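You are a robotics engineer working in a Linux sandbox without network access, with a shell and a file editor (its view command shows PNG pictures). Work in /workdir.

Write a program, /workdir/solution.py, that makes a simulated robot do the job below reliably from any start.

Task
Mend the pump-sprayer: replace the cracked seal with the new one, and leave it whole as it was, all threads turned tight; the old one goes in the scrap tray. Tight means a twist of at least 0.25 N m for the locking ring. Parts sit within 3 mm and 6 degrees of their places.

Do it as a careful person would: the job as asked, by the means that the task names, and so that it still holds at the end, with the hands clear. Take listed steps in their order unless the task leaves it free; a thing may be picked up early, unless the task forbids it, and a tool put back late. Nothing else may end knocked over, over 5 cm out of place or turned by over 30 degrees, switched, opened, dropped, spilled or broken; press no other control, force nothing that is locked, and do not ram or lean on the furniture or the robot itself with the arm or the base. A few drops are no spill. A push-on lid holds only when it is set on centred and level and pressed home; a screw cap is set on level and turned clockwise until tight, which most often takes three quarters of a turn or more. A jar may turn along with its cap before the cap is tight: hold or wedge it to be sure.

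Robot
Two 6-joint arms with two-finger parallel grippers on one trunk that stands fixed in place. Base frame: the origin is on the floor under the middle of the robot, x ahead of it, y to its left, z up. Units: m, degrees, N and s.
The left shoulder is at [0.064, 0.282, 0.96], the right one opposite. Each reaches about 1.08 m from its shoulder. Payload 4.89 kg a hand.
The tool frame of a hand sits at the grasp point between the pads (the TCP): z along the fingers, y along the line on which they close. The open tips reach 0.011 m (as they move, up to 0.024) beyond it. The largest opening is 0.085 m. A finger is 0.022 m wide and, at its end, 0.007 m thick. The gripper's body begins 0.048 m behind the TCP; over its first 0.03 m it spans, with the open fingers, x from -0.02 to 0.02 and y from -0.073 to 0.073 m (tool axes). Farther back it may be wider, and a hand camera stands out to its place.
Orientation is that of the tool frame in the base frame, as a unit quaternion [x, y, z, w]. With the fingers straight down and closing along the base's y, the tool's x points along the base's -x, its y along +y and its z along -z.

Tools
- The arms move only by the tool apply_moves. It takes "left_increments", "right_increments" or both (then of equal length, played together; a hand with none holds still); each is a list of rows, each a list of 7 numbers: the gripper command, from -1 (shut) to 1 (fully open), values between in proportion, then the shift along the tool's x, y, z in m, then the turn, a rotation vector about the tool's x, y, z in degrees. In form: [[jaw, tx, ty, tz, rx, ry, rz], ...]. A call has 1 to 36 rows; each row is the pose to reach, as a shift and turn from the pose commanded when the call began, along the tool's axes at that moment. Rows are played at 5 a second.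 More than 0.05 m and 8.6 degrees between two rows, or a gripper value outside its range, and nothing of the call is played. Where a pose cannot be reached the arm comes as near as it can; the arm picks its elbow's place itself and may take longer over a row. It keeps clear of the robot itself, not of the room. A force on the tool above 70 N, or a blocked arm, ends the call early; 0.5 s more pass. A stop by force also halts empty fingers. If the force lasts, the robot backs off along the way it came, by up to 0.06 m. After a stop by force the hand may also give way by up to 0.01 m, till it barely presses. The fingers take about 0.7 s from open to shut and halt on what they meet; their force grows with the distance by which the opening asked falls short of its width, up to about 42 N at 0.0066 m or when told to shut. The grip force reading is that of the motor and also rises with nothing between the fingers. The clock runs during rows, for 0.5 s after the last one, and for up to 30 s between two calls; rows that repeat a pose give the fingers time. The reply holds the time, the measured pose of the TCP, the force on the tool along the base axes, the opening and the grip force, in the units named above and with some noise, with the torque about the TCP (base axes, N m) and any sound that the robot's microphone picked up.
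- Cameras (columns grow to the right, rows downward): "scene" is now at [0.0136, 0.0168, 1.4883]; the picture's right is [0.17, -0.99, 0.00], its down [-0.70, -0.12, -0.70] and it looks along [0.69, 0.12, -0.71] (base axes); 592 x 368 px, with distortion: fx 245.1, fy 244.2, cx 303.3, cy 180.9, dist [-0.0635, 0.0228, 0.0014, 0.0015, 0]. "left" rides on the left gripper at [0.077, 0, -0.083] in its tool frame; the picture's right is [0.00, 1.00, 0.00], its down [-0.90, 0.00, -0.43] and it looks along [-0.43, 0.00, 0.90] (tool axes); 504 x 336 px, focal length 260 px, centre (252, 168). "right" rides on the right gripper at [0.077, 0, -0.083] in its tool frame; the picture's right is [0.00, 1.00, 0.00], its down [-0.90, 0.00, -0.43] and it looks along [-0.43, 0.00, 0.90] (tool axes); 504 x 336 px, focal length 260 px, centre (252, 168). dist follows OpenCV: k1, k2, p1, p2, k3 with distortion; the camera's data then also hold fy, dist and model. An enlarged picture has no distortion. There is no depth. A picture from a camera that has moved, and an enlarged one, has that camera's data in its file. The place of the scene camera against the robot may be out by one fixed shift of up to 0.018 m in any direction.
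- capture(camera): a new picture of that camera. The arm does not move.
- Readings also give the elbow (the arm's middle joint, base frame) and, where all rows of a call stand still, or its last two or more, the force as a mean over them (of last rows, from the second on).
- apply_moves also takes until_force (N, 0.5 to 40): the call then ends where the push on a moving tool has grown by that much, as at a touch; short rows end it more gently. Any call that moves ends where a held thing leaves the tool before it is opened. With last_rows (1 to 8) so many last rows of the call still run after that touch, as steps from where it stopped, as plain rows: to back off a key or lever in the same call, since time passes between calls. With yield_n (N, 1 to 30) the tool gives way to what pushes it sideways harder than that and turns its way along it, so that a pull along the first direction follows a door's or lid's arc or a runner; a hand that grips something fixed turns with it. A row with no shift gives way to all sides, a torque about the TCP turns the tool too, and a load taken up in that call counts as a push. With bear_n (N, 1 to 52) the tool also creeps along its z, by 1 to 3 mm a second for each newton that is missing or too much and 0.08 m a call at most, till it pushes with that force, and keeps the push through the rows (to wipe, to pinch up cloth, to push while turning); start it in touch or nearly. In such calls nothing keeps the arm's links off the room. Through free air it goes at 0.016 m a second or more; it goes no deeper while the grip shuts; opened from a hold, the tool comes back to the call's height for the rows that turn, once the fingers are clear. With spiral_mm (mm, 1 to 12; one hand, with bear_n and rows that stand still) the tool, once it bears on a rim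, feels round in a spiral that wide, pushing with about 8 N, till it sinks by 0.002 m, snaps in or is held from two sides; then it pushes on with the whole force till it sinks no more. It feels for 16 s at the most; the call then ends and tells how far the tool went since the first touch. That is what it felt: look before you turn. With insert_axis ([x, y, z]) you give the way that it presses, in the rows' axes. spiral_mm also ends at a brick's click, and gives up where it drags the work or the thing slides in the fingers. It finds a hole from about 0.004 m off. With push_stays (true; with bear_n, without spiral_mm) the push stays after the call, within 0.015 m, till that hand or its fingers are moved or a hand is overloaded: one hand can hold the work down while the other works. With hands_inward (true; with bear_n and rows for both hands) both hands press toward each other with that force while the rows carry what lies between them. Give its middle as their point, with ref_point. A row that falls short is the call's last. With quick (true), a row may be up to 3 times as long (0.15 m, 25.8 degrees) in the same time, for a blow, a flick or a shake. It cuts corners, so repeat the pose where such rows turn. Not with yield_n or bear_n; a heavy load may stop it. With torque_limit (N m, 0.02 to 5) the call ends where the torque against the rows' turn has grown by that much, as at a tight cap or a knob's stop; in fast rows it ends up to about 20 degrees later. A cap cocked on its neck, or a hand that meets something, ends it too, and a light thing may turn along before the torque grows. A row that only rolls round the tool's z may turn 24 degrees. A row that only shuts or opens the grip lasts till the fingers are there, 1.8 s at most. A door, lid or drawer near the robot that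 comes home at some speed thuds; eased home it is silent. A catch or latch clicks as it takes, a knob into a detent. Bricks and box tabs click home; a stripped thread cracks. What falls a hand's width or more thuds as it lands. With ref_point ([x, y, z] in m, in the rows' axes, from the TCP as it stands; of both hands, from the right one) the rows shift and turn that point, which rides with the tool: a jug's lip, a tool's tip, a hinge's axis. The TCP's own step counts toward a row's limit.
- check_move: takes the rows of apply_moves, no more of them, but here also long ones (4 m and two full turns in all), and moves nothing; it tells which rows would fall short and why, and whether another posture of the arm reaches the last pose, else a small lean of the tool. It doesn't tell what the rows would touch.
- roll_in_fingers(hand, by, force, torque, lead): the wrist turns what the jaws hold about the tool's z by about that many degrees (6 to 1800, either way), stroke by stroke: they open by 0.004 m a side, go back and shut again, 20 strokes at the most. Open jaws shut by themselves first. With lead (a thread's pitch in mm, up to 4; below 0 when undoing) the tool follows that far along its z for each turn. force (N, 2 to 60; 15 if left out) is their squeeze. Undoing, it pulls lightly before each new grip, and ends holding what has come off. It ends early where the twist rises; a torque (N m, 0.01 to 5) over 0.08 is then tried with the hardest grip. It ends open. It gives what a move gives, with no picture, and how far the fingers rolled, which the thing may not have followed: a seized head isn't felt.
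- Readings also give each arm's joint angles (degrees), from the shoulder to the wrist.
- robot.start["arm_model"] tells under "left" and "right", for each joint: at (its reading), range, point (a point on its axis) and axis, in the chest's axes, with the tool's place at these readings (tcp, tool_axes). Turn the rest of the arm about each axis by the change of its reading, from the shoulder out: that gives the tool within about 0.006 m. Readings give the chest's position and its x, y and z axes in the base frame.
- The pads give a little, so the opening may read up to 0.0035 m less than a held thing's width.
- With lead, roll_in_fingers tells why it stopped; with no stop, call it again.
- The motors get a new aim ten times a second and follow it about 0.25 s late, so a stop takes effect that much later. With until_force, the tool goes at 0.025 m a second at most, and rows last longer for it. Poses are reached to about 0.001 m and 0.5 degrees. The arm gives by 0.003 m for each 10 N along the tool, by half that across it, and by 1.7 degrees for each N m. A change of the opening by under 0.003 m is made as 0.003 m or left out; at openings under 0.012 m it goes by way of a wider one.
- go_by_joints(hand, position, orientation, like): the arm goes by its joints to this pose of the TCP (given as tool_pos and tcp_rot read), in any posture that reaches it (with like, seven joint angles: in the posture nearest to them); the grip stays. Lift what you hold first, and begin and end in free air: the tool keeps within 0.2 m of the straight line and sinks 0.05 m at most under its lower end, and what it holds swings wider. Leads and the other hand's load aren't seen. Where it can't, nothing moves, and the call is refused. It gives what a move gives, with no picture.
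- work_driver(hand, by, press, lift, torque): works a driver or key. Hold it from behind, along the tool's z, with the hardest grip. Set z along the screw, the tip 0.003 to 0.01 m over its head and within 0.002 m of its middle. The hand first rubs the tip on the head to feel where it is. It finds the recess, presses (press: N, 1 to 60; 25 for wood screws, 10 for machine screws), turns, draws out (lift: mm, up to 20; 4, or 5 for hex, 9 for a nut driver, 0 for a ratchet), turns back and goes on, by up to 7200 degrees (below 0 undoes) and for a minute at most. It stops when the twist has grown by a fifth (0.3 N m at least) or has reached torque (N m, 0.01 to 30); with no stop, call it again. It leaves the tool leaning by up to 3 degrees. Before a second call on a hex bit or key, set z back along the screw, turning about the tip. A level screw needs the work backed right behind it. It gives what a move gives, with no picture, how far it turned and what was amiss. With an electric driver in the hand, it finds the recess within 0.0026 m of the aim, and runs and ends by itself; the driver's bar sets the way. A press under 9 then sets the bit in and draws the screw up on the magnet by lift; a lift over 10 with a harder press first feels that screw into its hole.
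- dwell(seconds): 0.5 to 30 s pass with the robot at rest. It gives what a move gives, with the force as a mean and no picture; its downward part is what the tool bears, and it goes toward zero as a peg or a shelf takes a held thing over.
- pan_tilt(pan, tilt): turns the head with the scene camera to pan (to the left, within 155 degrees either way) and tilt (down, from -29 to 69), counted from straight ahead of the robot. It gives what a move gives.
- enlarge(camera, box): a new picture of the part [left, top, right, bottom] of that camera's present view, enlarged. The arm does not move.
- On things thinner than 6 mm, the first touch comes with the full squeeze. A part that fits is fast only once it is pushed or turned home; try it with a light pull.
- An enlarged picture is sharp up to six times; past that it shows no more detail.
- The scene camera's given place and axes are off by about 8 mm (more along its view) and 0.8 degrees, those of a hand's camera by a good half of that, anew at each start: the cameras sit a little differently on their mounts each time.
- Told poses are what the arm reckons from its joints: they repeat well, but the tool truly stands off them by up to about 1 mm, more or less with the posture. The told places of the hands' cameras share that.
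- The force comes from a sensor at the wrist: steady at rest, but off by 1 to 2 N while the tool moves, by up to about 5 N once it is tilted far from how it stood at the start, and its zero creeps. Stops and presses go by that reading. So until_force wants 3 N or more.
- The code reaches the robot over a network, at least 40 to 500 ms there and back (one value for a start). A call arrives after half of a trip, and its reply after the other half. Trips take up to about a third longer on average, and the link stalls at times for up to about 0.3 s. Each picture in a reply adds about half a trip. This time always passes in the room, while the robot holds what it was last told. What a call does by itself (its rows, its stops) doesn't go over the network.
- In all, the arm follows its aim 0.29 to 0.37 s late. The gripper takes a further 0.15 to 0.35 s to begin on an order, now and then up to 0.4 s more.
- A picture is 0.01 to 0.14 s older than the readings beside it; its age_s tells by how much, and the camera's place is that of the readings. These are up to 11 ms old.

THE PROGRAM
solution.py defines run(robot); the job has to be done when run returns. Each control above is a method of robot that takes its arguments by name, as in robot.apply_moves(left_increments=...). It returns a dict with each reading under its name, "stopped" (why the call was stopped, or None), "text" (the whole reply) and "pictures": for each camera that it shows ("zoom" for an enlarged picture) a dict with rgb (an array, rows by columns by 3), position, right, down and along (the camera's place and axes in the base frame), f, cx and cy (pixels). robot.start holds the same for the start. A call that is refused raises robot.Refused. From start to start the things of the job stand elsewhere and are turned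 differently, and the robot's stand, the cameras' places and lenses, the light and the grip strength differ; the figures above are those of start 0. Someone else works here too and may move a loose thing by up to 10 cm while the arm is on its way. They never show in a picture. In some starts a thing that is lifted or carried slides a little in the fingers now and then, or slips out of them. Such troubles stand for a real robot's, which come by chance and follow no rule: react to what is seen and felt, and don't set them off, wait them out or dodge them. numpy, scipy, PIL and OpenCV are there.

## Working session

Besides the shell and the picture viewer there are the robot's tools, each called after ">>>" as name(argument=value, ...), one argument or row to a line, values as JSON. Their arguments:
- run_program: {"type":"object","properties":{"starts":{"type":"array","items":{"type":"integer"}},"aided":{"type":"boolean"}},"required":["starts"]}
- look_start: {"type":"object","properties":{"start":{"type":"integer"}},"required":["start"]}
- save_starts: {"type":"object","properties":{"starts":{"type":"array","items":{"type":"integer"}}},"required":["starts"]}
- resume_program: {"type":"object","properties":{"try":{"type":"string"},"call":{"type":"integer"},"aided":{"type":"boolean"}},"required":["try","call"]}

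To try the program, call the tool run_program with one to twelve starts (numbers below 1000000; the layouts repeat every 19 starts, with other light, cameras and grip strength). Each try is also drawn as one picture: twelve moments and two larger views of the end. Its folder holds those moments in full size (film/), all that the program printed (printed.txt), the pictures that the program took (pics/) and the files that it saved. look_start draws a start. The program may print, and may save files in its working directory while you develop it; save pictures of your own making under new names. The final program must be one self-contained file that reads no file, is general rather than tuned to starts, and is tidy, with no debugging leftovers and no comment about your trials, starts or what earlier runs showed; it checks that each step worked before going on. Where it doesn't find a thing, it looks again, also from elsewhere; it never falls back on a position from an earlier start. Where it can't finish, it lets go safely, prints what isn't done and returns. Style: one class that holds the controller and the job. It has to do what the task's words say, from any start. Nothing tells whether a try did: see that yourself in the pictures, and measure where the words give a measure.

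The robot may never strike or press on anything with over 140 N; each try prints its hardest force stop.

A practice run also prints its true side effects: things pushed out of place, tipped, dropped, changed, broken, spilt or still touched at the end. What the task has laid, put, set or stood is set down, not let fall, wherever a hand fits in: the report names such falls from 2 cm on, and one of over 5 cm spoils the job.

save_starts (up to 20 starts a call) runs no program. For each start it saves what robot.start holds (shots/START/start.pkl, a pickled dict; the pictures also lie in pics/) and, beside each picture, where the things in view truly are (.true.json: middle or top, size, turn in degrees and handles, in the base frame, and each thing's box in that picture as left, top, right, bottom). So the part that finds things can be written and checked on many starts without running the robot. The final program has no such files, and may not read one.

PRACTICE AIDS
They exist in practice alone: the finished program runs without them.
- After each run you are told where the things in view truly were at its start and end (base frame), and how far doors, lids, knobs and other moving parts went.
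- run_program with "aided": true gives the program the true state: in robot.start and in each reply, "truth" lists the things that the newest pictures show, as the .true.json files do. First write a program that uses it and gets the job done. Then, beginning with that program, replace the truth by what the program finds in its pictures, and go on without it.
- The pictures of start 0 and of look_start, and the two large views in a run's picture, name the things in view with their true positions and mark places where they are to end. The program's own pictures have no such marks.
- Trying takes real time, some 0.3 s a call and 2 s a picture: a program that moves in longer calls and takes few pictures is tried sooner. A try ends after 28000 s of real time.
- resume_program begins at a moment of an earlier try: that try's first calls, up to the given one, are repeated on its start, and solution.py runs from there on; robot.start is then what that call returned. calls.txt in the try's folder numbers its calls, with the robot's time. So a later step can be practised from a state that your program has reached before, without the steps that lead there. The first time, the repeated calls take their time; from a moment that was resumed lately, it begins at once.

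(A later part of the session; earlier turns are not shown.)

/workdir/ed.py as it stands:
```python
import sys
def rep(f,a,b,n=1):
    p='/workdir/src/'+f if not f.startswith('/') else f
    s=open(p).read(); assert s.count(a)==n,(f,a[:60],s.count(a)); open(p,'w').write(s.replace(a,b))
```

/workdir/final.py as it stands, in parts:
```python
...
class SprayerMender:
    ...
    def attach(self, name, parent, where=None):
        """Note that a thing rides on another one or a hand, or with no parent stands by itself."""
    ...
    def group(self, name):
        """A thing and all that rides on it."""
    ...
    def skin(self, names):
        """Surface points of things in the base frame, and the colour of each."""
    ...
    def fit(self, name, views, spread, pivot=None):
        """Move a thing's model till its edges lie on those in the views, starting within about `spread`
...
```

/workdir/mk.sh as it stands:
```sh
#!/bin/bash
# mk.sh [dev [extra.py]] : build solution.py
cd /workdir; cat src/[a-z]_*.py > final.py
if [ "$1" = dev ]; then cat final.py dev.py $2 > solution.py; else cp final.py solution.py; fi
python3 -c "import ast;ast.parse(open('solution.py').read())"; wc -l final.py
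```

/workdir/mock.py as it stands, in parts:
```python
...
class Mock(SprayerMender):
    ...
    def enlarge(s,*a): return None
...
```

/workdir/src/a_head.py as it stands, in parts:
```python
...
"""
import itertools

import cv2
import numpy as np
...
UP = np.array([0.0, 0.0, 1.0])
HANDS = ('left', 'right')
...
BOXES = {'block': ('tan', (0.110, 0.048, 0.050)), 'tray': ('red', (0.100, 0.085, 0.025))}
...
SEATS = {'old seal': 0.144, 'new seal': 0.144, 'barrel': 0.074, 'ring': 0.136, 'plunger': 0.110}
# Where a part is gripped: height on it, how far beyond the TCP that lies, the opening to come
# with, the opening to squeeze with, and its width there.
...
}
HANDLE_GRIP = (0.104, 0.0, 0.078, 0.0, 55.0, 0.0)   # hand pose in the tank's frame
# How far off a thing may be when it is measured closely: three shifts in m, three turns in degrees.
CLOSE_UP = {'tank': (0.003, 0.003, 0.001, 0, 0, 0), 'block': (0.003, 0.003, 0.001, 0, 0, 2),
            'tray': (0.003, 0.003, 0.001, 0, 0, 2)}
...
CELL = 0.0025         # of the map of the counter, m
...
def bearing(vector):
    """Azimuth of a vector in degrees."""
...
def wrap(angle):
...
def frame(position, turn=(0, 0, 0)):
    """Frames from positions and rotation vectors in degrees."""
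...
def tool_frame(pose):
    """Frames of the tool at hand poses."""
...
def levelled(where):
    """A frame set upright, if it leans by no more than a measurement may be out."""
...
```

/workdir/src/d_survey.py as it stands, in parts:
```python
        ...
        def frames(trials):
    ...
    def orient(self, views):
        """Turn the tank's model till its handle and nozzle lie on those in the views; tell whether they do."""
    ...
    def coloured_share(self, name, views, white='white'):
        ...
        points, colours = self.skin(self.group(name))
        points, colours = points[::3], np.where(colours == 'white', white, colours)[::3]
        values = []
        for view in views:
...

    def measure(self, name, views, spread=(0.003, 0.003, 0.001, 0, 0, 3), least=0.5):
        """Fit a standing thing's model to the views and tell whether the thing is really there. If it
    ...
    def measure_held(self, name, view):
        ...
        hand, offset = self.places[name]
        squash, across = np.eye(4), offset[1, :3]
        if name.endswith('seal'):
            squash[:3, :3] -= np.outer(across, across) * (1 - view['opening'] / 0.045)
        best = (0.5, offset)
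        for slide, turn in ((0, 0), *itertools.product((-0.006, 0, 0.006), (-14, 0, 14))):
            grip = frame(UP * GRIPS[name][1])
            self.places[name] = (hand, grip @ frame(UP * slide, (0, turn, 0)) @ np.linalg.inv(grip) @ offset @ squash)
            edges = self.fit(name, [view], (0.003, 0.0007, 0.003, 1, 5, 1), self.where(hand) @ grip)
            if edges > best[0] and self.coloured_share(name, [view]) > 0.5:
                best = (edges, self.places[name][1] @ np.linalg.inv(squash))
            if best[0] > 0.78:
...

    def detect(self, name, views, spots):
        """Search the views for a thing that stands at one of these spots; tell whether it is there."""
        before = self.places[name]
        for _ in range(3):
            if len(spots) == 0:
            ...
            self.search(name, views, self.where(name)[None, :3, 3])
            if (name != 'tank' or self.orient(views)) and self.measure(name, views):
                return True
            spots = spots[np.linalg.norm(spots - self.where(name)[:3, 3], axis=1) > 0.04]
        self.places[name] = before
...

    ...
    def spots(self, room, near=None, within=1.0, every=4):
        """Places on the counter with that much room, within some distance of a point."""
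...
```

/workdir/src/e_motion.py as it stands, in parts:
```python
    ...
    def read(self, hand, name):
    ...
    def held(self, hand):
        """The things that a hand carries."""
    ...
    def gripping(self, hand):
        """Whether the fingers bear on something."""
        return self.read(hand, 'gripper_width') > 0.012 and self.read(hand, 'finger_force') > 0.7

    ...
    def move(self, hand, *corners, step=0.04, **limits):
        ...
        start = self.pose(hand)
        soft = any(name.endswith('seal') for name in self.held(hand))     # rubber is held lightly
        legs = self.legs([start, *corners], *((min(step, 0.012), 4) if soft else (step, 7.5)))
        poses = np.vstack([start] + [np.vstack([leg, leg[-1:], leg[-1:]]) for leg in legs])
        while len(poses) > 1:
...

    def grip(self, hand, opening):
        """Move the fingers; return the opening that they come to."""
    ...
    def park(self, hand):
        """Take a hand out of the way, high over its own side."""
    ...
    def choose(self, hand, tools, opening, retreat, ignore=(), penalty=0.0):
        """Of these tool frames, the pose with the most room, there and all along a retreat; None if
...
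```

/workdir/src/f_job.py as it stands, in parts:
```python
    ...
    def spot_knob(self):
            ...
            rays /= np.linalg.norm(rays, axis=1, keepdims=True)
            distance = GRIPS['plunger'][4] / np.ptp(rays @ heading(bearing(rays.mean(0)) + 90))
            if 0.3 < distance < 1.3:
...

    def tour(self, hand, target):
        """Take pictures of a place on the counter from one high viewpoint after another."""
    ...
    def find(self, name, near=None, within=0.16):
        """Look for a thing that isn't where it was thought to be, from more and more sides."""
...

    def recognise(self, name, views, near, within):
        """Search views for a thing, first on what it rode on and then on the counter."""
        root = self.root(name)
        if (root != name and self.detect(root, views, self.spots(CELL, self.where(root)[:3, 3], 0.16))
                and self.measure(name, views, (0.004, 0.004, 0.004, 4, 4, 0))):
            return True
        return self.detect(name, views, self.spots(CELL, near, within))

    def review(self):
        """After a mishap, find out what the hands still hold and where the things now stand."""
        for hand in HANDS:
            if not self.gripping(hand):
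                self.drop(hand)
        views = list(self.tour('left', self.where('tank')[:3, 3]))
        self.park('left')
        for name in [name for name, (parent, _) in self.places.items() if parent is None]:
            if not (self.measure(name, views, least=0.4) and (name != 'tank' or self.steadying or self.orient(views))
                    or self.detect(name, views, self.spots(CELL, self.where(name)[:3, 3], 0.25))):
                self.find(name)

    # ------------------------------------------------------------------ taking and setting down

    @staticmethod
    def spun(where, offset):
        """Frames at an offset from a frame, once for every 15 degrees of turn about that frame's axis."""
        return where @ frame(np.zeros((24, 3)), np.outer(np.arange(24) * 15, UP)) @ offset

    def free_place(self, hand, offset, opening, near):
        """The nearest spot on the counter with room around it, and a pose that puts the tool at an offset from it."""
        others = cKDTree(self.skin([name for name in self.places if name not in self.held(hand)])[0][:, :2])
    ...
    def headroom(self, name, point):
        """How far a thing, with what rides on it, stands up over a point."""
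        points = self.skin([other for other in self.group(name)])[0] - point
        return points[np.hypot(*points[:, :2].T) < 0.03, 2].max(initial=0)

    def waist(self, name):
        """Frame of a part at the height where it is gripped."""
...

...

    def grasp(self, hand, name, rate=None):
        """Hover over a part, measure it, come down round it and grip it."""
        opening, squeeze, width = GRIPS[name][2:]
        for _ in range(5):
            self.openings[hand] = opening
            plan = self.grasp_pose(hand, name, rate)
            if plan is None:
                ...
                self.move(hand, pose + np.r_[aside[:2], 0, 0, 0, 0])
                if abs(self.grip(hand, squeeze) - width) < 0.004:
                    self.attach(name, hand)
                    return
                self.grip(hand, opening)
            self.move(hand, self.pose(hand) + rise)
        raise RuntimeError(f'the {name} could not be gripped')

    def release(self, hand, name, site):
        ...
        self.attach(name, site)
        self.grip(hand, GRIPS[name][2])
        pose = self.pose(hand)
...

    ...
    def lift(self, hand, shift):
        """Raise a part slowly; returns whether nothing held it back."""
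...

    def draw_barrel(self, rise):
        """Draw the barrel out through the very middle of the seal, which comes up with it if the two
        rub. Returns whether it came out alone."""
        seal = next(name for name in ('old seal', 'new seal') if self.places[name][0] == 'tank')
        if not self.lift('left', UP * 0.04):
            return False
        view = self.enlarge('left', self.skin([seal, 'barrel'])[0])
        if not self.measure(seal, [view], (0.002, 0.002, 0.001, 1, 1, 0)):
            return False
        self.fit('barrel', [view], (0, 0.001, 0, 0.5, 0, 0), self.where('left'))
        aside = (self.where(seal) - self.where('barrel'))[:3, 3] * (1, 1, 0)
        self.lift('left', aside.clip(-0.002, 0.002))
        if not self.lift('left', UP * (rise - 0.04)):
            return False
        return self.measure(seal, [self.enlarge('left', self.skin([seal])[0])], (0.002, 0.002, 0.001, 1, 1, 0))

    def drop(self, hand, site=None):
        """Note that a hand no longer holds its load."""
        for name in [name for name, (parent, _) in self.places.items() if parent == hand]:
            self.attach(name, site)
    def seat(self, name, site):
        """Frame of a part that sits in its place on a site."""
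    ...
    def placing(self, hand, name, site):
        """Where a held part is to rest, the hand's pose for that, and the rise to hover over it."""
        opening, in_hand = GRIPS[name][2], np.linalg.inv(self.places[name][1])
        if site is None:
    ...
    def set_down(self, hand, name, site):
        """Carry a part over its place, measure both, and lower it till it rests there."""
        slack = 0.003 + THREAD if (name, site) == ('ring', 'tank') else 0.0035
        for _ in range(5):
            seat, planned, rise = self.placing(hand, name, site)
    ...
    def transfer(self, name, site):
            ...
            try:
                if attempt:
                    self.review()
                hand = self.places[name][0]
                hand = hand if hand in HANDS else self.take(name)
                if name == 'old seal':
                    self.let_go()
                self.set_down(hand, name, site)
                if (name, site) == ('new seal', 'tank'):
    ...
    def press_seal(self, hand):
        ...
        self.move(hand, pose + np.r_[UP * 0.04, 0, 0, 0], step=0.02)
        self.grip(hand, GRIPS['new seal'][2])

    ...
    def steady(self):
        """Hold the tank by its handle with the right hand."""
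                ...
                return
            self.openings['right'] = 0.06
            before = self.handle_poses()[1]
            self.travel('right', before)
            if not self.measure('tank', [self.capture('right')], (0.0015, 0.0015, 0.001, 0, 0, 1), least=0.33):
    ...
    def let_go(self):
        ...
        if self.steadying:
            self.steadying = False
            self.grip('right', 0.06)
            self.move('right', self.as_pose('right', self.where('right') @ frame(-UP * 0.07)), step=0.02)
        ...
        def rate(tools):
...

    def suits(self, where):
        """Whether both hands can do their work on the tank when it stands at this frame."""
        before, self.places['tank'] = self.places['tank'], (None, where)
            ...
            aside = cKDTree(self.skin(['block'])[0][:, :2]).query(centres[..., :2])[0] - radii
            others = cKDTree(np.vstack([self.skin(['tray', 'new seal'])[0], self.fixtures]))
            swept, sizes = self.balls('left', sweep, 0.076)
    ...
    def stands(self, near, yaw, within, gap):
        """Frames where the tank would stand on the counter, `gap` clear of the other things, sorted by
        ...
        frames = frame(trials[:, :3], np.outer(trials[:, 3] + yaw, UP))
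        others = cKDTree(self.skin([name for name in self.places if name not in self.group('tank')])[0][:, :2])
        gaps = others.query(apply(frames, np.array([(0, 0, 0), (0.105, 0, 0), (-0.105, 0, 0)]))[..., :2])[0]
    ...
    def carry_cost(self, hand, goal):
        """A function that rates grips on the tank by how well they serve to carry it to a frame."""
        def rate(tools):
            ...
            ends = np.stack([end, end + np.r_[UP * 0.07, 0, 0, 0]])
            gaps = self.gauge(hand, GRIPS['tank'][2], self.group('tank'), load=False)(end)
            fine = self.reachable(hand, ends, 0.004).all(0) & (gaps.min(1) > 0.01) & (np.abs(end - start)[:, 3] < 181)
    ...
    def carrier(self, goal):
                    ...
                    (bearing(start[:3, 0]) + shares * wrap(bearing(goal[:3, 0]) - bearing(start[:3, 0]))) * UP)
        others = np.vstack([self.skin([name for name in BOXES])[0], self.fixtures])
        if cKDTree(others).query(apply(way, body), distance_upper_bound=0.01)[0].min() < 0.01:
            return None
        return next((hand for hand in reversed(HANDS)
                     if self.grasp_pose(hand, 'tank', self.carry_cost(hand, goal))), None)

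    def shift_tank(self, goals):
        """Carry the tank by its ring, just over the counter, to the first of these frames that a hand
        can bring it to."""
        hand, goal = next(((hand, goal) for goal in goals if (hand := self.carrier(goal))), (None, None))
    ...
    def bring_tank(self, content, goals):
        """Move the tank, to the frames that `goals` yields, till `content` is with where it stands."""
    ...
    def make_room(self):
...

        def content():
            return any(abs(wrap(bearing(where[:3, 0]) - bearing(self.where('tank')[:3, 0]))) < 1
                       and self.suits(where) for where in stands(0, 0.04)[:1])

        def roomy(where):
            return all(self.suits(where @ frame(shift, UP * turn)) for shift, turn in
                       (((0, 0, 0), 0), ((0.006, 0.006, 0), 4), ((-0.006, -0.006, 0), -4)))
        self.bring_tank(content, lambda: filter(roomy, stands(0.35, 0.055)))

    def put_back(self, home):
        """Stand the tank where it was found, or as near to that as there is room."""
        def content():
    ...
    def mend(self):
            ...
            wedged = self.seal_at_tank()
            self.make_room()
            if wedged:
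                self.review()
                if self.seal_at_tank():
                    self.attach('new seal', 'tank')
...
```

```bash
cd /workdir && cat > tmp/p.py <<'E'
from ed import rep
# ---- head
rep('a_head.py',"import itertools\n","import itertools\nfrom collections import namedtuple\n")
s=open('src/a_head.py').read()
a=s.index("# Where a part is gripped"); b=s.index("HANDLE_GRIP =")
s=s[:a]+'''# The places that are made for each part.
SITES = {'old seal': ('tank', 'tray'), 'new seal': ('tank',), 'barrel': ('tank', 'block'), 'ring': ('tank',),
         'plunger': ('tank', 'block')}
# Where a part is gripped: height on it, how far beyond the TCP that lies, how far the TCP is from its
# axis, the opening to come with, and its width there. Seals are taken by their wall and stay round.
Grip = namedtuple('Grip', 'height depth aside opening width')
GRIPS = {
    'plunger': Grip(0.089, 0.007, 0.0, 0.062, 0.042),
    'ring': Grip(0.015, 0.009, 0.0, 0.076, 0.056),
    'barrel': Grip(0.096, 0.018, 0.0, 0.046, 0.027),
    'old seal': Grip(0.010, 0.0175, 0.016, 0.026, 0.012),
    'new seal': Grip(0.010, 0.0175, 0.016, 0.026, 0.012),
    'tank': Grip(0.155, 0.016, 0.0, 0.078, 0.056),
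    'neck': Grip(0.143, 0.014, 0.0, 0.070, 0.047),
}
'''+s[b:]
open('src/a_head.py','w').write(s)
rep('a_head.py',"        self.steadying = False\n","        self.steadying = False                                # whether the right hand holds the handle\n        self.stand = np.eye(4)                                # where the tank was put to be worked on\n")
# ---- survey
rep('d_survey.py','''        squash, across = np.eye(4), offset[1, :3]
        if name.endswith('seal'):
            squash[:3, :3] -= np.outer(across, across) * (1 - view['opening'] / 0.045)
        best = (0.5, offset)
''','''        best, grip = (0.5, offset), frame(UP * GRIPS[name].depth)
''')
rep('d_survey.py','''            grip = frame(UP * GRIPS[name][1])
''','')
rep('d_survey.py',"@ offset @ squash)","@ offset)")
rep('d_survey.py',"self.places[name][1] @ np.linalg.inv(squash))","self.places[name][1])")
rep('d_survey.py','''        points, colours = points[::3], np.where(colours == 'white', white, colours)[::3]
''','''        stride = min(3, len(points) // 300 + 1)
        points, colours = points[::stride], np.where(colours == 'white', white, colours)[::stride]
''')
rep('d_survey.py',"        before = self.places[name]\n        for _ in range(3):","        before, least = self.places[name], 0.5 if name in CLOSE_UP else 0.62\n        for _ in range(3):")
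rep('d_survey.py',"and self.measure(name, views):\n                return True\n            spots","and self.measure(name, views, least=least):\n                return True\n            spots")
# ---- motion
rep('e_motion.py',"self.read(hand, 'gripper_width') > 0.012 and","self.read(hand, 'gripper_width') > 0.008 and")
rep('e_motion.py','''        soft = any(name.endswith('seal') for name in self.held(hand))     # rubber is held lightly
        legs = self.legs([start, *corners], *((min(step, 0.012), 4) if soft else (step, 7.5)))
''','''        legs = self.legs([start, *corners], step, 7.5)
''')
# ---- job
f='f_job.py'
rep(f,"GRIPS['plunger'][4]","GRIPS['plunger'].width")
s=open('src/'+f).read()
a=s.index("    def recognise("); b=s.index("    # ------------------------------------------------------------------ taking and setting down")
s=s[:a]+'''    def recognise(self, name, views, near, within):
        """Search views for a thing, first in the places that are made for it and then on the counter."""
        before = self.places[name]
        for site in SITES.get(name, ()):
            if site in self.places and self.locate(site, views):
                self.attach(name, site, self.seat(name, site))
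                if self.measure(name, views, (0.003, 0.003, 0.004, 4, 4, 0), least=0.62):
                    return True
                self.places[name] = before
        return self.detect(name, views, self.spots(CELL, near, within))

    def locate(self, name, views):
        """Tell whether views show a thing on the counter, where it stood or not far from there."""
        return (self.measure(name, views, least=0.4) and (name != 'tank' or self.steadying or self.orient(views))
                or self.detect(name, views, self.spots(CELL, self.where(name)[:3, 3], 0.16)))

    def review(self):
        """After a mishap, find out what the hands still hold and where the things now stand."""
        for hand in HANDS:
            if not self.gripping(hand):
                self.drop(hand)
        views = list(self.tour('left', self.where('tank')[:3, 3]))
        self.park('left')
        for name in [name for name, (parent, _) in self.places.items() if parent is None]:
            if not (self.recognise(name, views, self.where(name)[:3, 3], 0.25) if name in SITES
                    else self.locate(name, views)):
                self.find(name)

'''+s[b:]
a=s.index("    def waist("); b=s.index("    def grasp(")
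s=s[:a]+'''    def hold(self, name):
        """How a thing is gripped; the tank by its ring or, while that is off, by its neck."""
        return GRIPS['neck' if name == 'tank' and self.places['ring'][0] != 'tank' else name]

    def waist(self, name):
        """Frame of a part at the height where it is gripped. No part is lower than what it stands on."""
        site, where = self.places[name][0], self.where(name).copy()
        where[2, 3] = max(where[2, 3], self.seat(name, site)[2, 3] if site else self.counter)
        return levelled(where @ frame(UP * self.hold(name).height))

    def grasp_pose(self, hand, name, rate=None):
        """The best pose for gripping a part and the rise to hover over it, or None. `rate` adds a cost
        for each of an array of tool frames."""
        hold, waist = self.hold(name), self.waist(name)
        ways = list(itertools.product((0, 10, -10, 18, -18), sorted({hold.aside, -hold.aside})))
        tools = np.vstack([self.spun(waist, tool_frame((0, 0, 0, 0, tilt, 0)) @ frame((0, aside, -hold.depth)))
                           for tilt, aside in ways])
        lean = np.repeat([abs(tilt) for tilt, _ in ways], len(tools) // len(ways))
        rise = max(0.045, self.headroom(name, tools[0, :3, 3]) + 0.033)
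        pose = self.choose(hand, tools, hold.opening, UP * rise, [name] if name != 'tank' else ['ring'],
                           lean / 6 + (rate(tools) if rate else 0))
        return pose if pose is None else (pose, np.r_[UP * rise, 0, 0, 0])

'''+s[b:]
a=s.index("    def draw_barrel("); b=s.index("    def drop(")
s=s[:a]+'''    def draw_barrel(self, rise):
        """Draw the barrel out through the very middle of the seal, which comes up with it if the two
        rub. Returns whether it came out alone."""
        seal = next(name for name in ('old seal', 'new seal') if self.places[name][0] == 'tank')
        start, aside = self.pose('left')[2], np.zeros(3)
        for height in (0.03, 0.045, 0.06, rise):
            if not self.lift('left', aside + UP * (start + height - self.pose('left')[2])):
                return False
            view = self.enlarge('left', self.skin([seal, 'barrel'])[0])
            if not self.measure(seal, [view], (0.002, 0.002, 0.001, 1, 1, 0)):
                return False
            lifted = SEATS['barrel'] - SEATS[seal] + self.pose('left')[2] - start
            centred = levelled(self.where(seal)) @ frame(UP * lifted)
            self.attach('barrel', 'left', centred)
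            self.fit('barrel', [view], (0.001, 0.001, 0, 0.3, 0, 0), self.where('left'))
            aside = ((centred - self.where('barrel'))[:3, 3] * (1, 1, 0)).clip(-0.0015, 0.0015)
        return True

'''+s[b:]
open('src/'+f,'w').write(s)
rep(f,"        opening, squeeze, width = GRIPS[name][2:]\n","        hold = self.hold(name)\n")
rep(f,"            self.openings[hand] = opening\n            plan =","            self.openings[hand] = hold.opening\n            plan =")
rep(f,'''                if abs(self.grip(hand, squeeze) - width) < 0.004:
                    self.attach(name, hand)
                    return
                self.grip(hand, opening)
''','''                if abs(self.grip(hand, 0.0) - hold.width) < 0.004 and self.gripping(hand):
                    self.attach(name, hand, self.waist(name) @ frame(-UP * hold.height))
                    return
                self.grip(hand, hold.opening)
''')
rep(f,"self.grip(hand, GRIPS[name][2])","self.grip(hand, self.hold(name).opening)")
rep(f,"GRIPS[name][2], np.linalg.inv","GRIPS[name].opening, np.linalg.inv")
rep(f,"self.grip(hand, GRIPS['new seal'][2])","self.grip(hand, 0.06)")
rep(f,"GRIPS['tank'][2]","self.hold('tank').opening")
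rep(f,"else 0.0035\n","else 0.004\n")
rep(f,'''                if attempt:
                    self.review()
                hand = self.places[name][0]
''','''                if attempt:
                    self.review()
                    self.make_room()
                if name == 'ring':
                    self.steady()
                hand = self.places[name][0]
''')
rep(f,'''                return
            self.openings['right'] = 0.06
''','''                return
            self.make_room()
            self.openings['right'] = 0.06
''')
rep(f,'''    def suits(self, where):
''','''    def bystanders(self):
        """All that stands on the counter apart from the sprayer."""
        return [member for name, (parent, _) in self.places.items() if parent is None and name != 'tank'
                for member in self.group(name)]

    def tank_at(self, where, distance, angle):
        """Whether the tank stands within a distance and an angle of a frame."""
        offset = np.linalg.inv(where) @ self.where('tank')
        return np.hypot(*offset[:2, 3]) < distance and abs(bearing(offset[:3, 0])) < angle

    def suits(self, where):
''')
rep(f,"self.skin(['tray', 'new seal'])[0], self.fixtures","self.skin(self.bystanders())[0], self.fixtures")
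rep(f,"cKDTree(self.skin([name for name in self.places if name not in self.group('tank')])[0][:, :2])","cKDTree(self.skin(self.bystanders())[0][:, :2])")
rep(f,"self.skin([name for name in BOXES])[0], self.fixtures","self.skin([name for name in self.bystanders() if name != 'new seal'])[0], self.fixtures")
rep(f,'''        return next((hand for hand in reversed(HANDS)
                     if self.grasp_pose(hand, 'tank', self.carry_cost(hand, goal))), None)''','''        return next((hand for hand in reversed(HANDS)
                     if not self.held(hand) and self.grasp_pose(hand, 'tank', self.carry_cost(hand, goal))), None)''')
rep(f,'''"""Carry the tank by its ring, just over the counter, to the first of these frames that a hand
        can bring it to."""''','''"""Carry the tank, just over the counter, to the first of these frames that a hand can bring it to."""''')
rep(f,'''            return any(abs(wrap(bearing(where[:3, 0]) - bearing(self.where('tank')[:3, 0]))) < 1
                       and self.suits(where) for where in stands(0, 0.04)[:1])
''','''            return (self.steadying or self.tank_at(self.stand, 0.015, 10)
                    or any(self.tank_at(where, 0.001, 1) and self.suits(where) for where in stands(0, 0.04)[:1]))
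''')
rep(f,'''stands(0.35, 0.055)))
''','''stands(0.35, 0.055)))
        self.stand = self.where('tank')
''')
rep(f,'''        def content():
            offset = np.linalg.inv(home) @ self.where('tank')
            return np.hypot(*offset[:2, 3]) < 0.025 and abs(bearing(offset[:3, 0])) < 17
        self.bring_tank(content, lambda: self.stands(home[:3, 3], bearing(home[:3, 0]), 0.1, 0.004))
''','''        self.bring_tank(lambda: self.tank_at(home, 0.025, 17),
                        lambda: self.stands(home[:3, 3], bearing(home[:3, 0]), 0.1, 0.004))
''')
rep(f,"points = self.skin([other for other in self.group(name)])[0] - point","points = self.skin(self.group(name))[0] - point")
E
PYTHONPATH=. python3 tmp/p.py && ./mk.sh dev && grep -n "grasps\|self.waist" src/*.py | cut -c1-160; cat mock.py | head -50
```

```text
1496 final.py
src/f_job.py:198:        hold, waist = self.hold(name), self.waist(name)
src/f_job.py:224:            centre = self.waist(name)[:3, 3]
src/f_job.py:226:                    and np.linalg.norm(aside := self.waist(name)[:3, 3] - centre) < 0.005):
src/f_job.py:229:                    self.attach(name, hand, self.waist(name) @ frame(-UP * hold.height))
"""Kinematic mock: replays planning from a saved state, to find planning faults without the simulator."""
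import sys, pickle, glob, time, traceback, numpy as np
from scipy.spatial.transform import Rotation
import final as F
from final import *
np.set_printoptions(precision=1, suppress=True, linewidth=220)
class R:
    class Refused(Exception): pass
class Mock(SprayerMender):
    def __init__(s,st,verbose=False):
        s.robot=R(); s.shapes={n:s.turned_shape(n) for n in SECTIONS}; s.shapes.update({n:s.box_shape(n) for n in BOXES})
        x,y=np.meshgrid(np.arange(0.1,1.2,CELL),np.arange(-0.7,0.7,CELL),indexing='ij'); s.cells=np.dstack([x,y,0*x])
        s.__dict__.update(st); s.room=s.room.astype(float); s.v=verbose
        s.P=st.get('poses') or {'left':np.array([.5,.2,1.25,180,0,0.]),'right':np.array([.36,-.42,1.3,180,0,0.])}
        s.W=dict(s.openings); s.tz=0; s.turned=0; s.log=[]
    def say(s,*a):
        s.log.append(' '.join(map(str,a)))
        if s.v: print(*a)
    def pose(s,h): return s.P[h].copy()
    def read(s,h,n):
        if n=='gripper_width': return s.W[h]
        if n=='ft_torque': return np.array([0,0,s.tz])
        return np.zeros(3)
    def survey(s): pass
    def enlarge(s,*a): return None
    def send(s,*a,**k): s.say("SEND",k)
    def capture(s,*a): return None
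    def measure(s,*a,**k): return True
    def measure_held(s,*a): return True
    def gripping(s,h): return True
    def move(s,h,*c,step=.04,**lim):
        poses=np.vstack(s.legs([s.P[h],*c],.02,7))
        if not s.reachable(h,poses,-.005).all(): s.say('UNREACHABLE',h,c[-1]*(1000,1000,1000,1,1,1))
        s.P[h]=np.array(c[-1],float)
        if lim.get('until_force')==6:
            s.P[h][2]+=0.006 if s.held(h)[0]!='tank' else CARRY*.3
            if s.held(h)==['ring'] and abs(s.where('ring')[2,3]-s.counter)>.1: s.P[h][2]+=.008
            return True
        return False
    def grip(s,h,w):
        s.openings[h]=w; s.W[h]=w
        if w in (0,0.038,0.040):
            s.W[h]=s.want
        return s.W[h]
    def grasp(s,h,n,*a,**k):
        s.want=GRIPS[n][4]; r=super().grasp(h,n,*a,**k); s.say('grasp',h,n,s.P[h]*(1000,1000,1000,1,1,1)); return r
    def release(s,h,n,site):
        s.say('release',h,n,site,s.P[h]*(1000,1000,1000,1,1,1)); return super().release(h,n,site)
    def steady(s):
        s.want=.018; return super().steady()
```

```bash
cd /workdir && cat > tmp/p.py <<'E'
from ed import rep
rep('f_job.py',"if site in self.places and self.locate(site, views):","if self.locate(site, views):")
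rep('/workdir/mock.py',"s.want=GRIPS[n][4]","s.want=s.hold(n).width")
rep('/workdir/mock.py',"s.__dict__.update(st);","s.stand=np.eye(4); s.__dict__.update(st);")
E
PYTHONPATH=. python3 tmp/p.py && ./mk.sh dev && tail -n +51 mock.py; ls runs/037_start240/*.pkl
```

```text
1496 final.py
    def screw(s,d,st,**k):
        if d<0:
            room=(s.where('ring')[2,3]-s.seat('ring','tank')[2,3])/PITCH*360
            if -d>room:
                s.tz+=.2 if k else .1; d=-max(room,0); s.P['left']+=(0,0,d/360*PITCH,d,0,0); return True
        s.P['left']=s.P['left']+(0,0,d/360*PITCH,d,0,0); return False
if __name__=='__main__':
    for f in sys.argv[1:]:
        t=time.time(); m=Mock(pickle.load(open(f,'rb')),len(sys.argv)==2); h=m.where('tank')
        try: m.mend()
        except Exception: traceback.print_exc()
        print(f,'%.0fs'%(time.time()-t),h[:2,3]*1000,bearing(h[:3,0]).round(),[l for l in m.log if 'tank' in l.split()[2:3] or 'UNRE' in l])
runs/037_start240/state_033_make_room.pkl
runs/037_start240/state_047_transfer.pkl
runs/037_start240/state_071_transfer.pkl
runs/037_start240/state_115_transfer.pkl
runs/037_start240/state_138_transfer.pkl
runs/037_start240/state_160_transfer.pkl
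```

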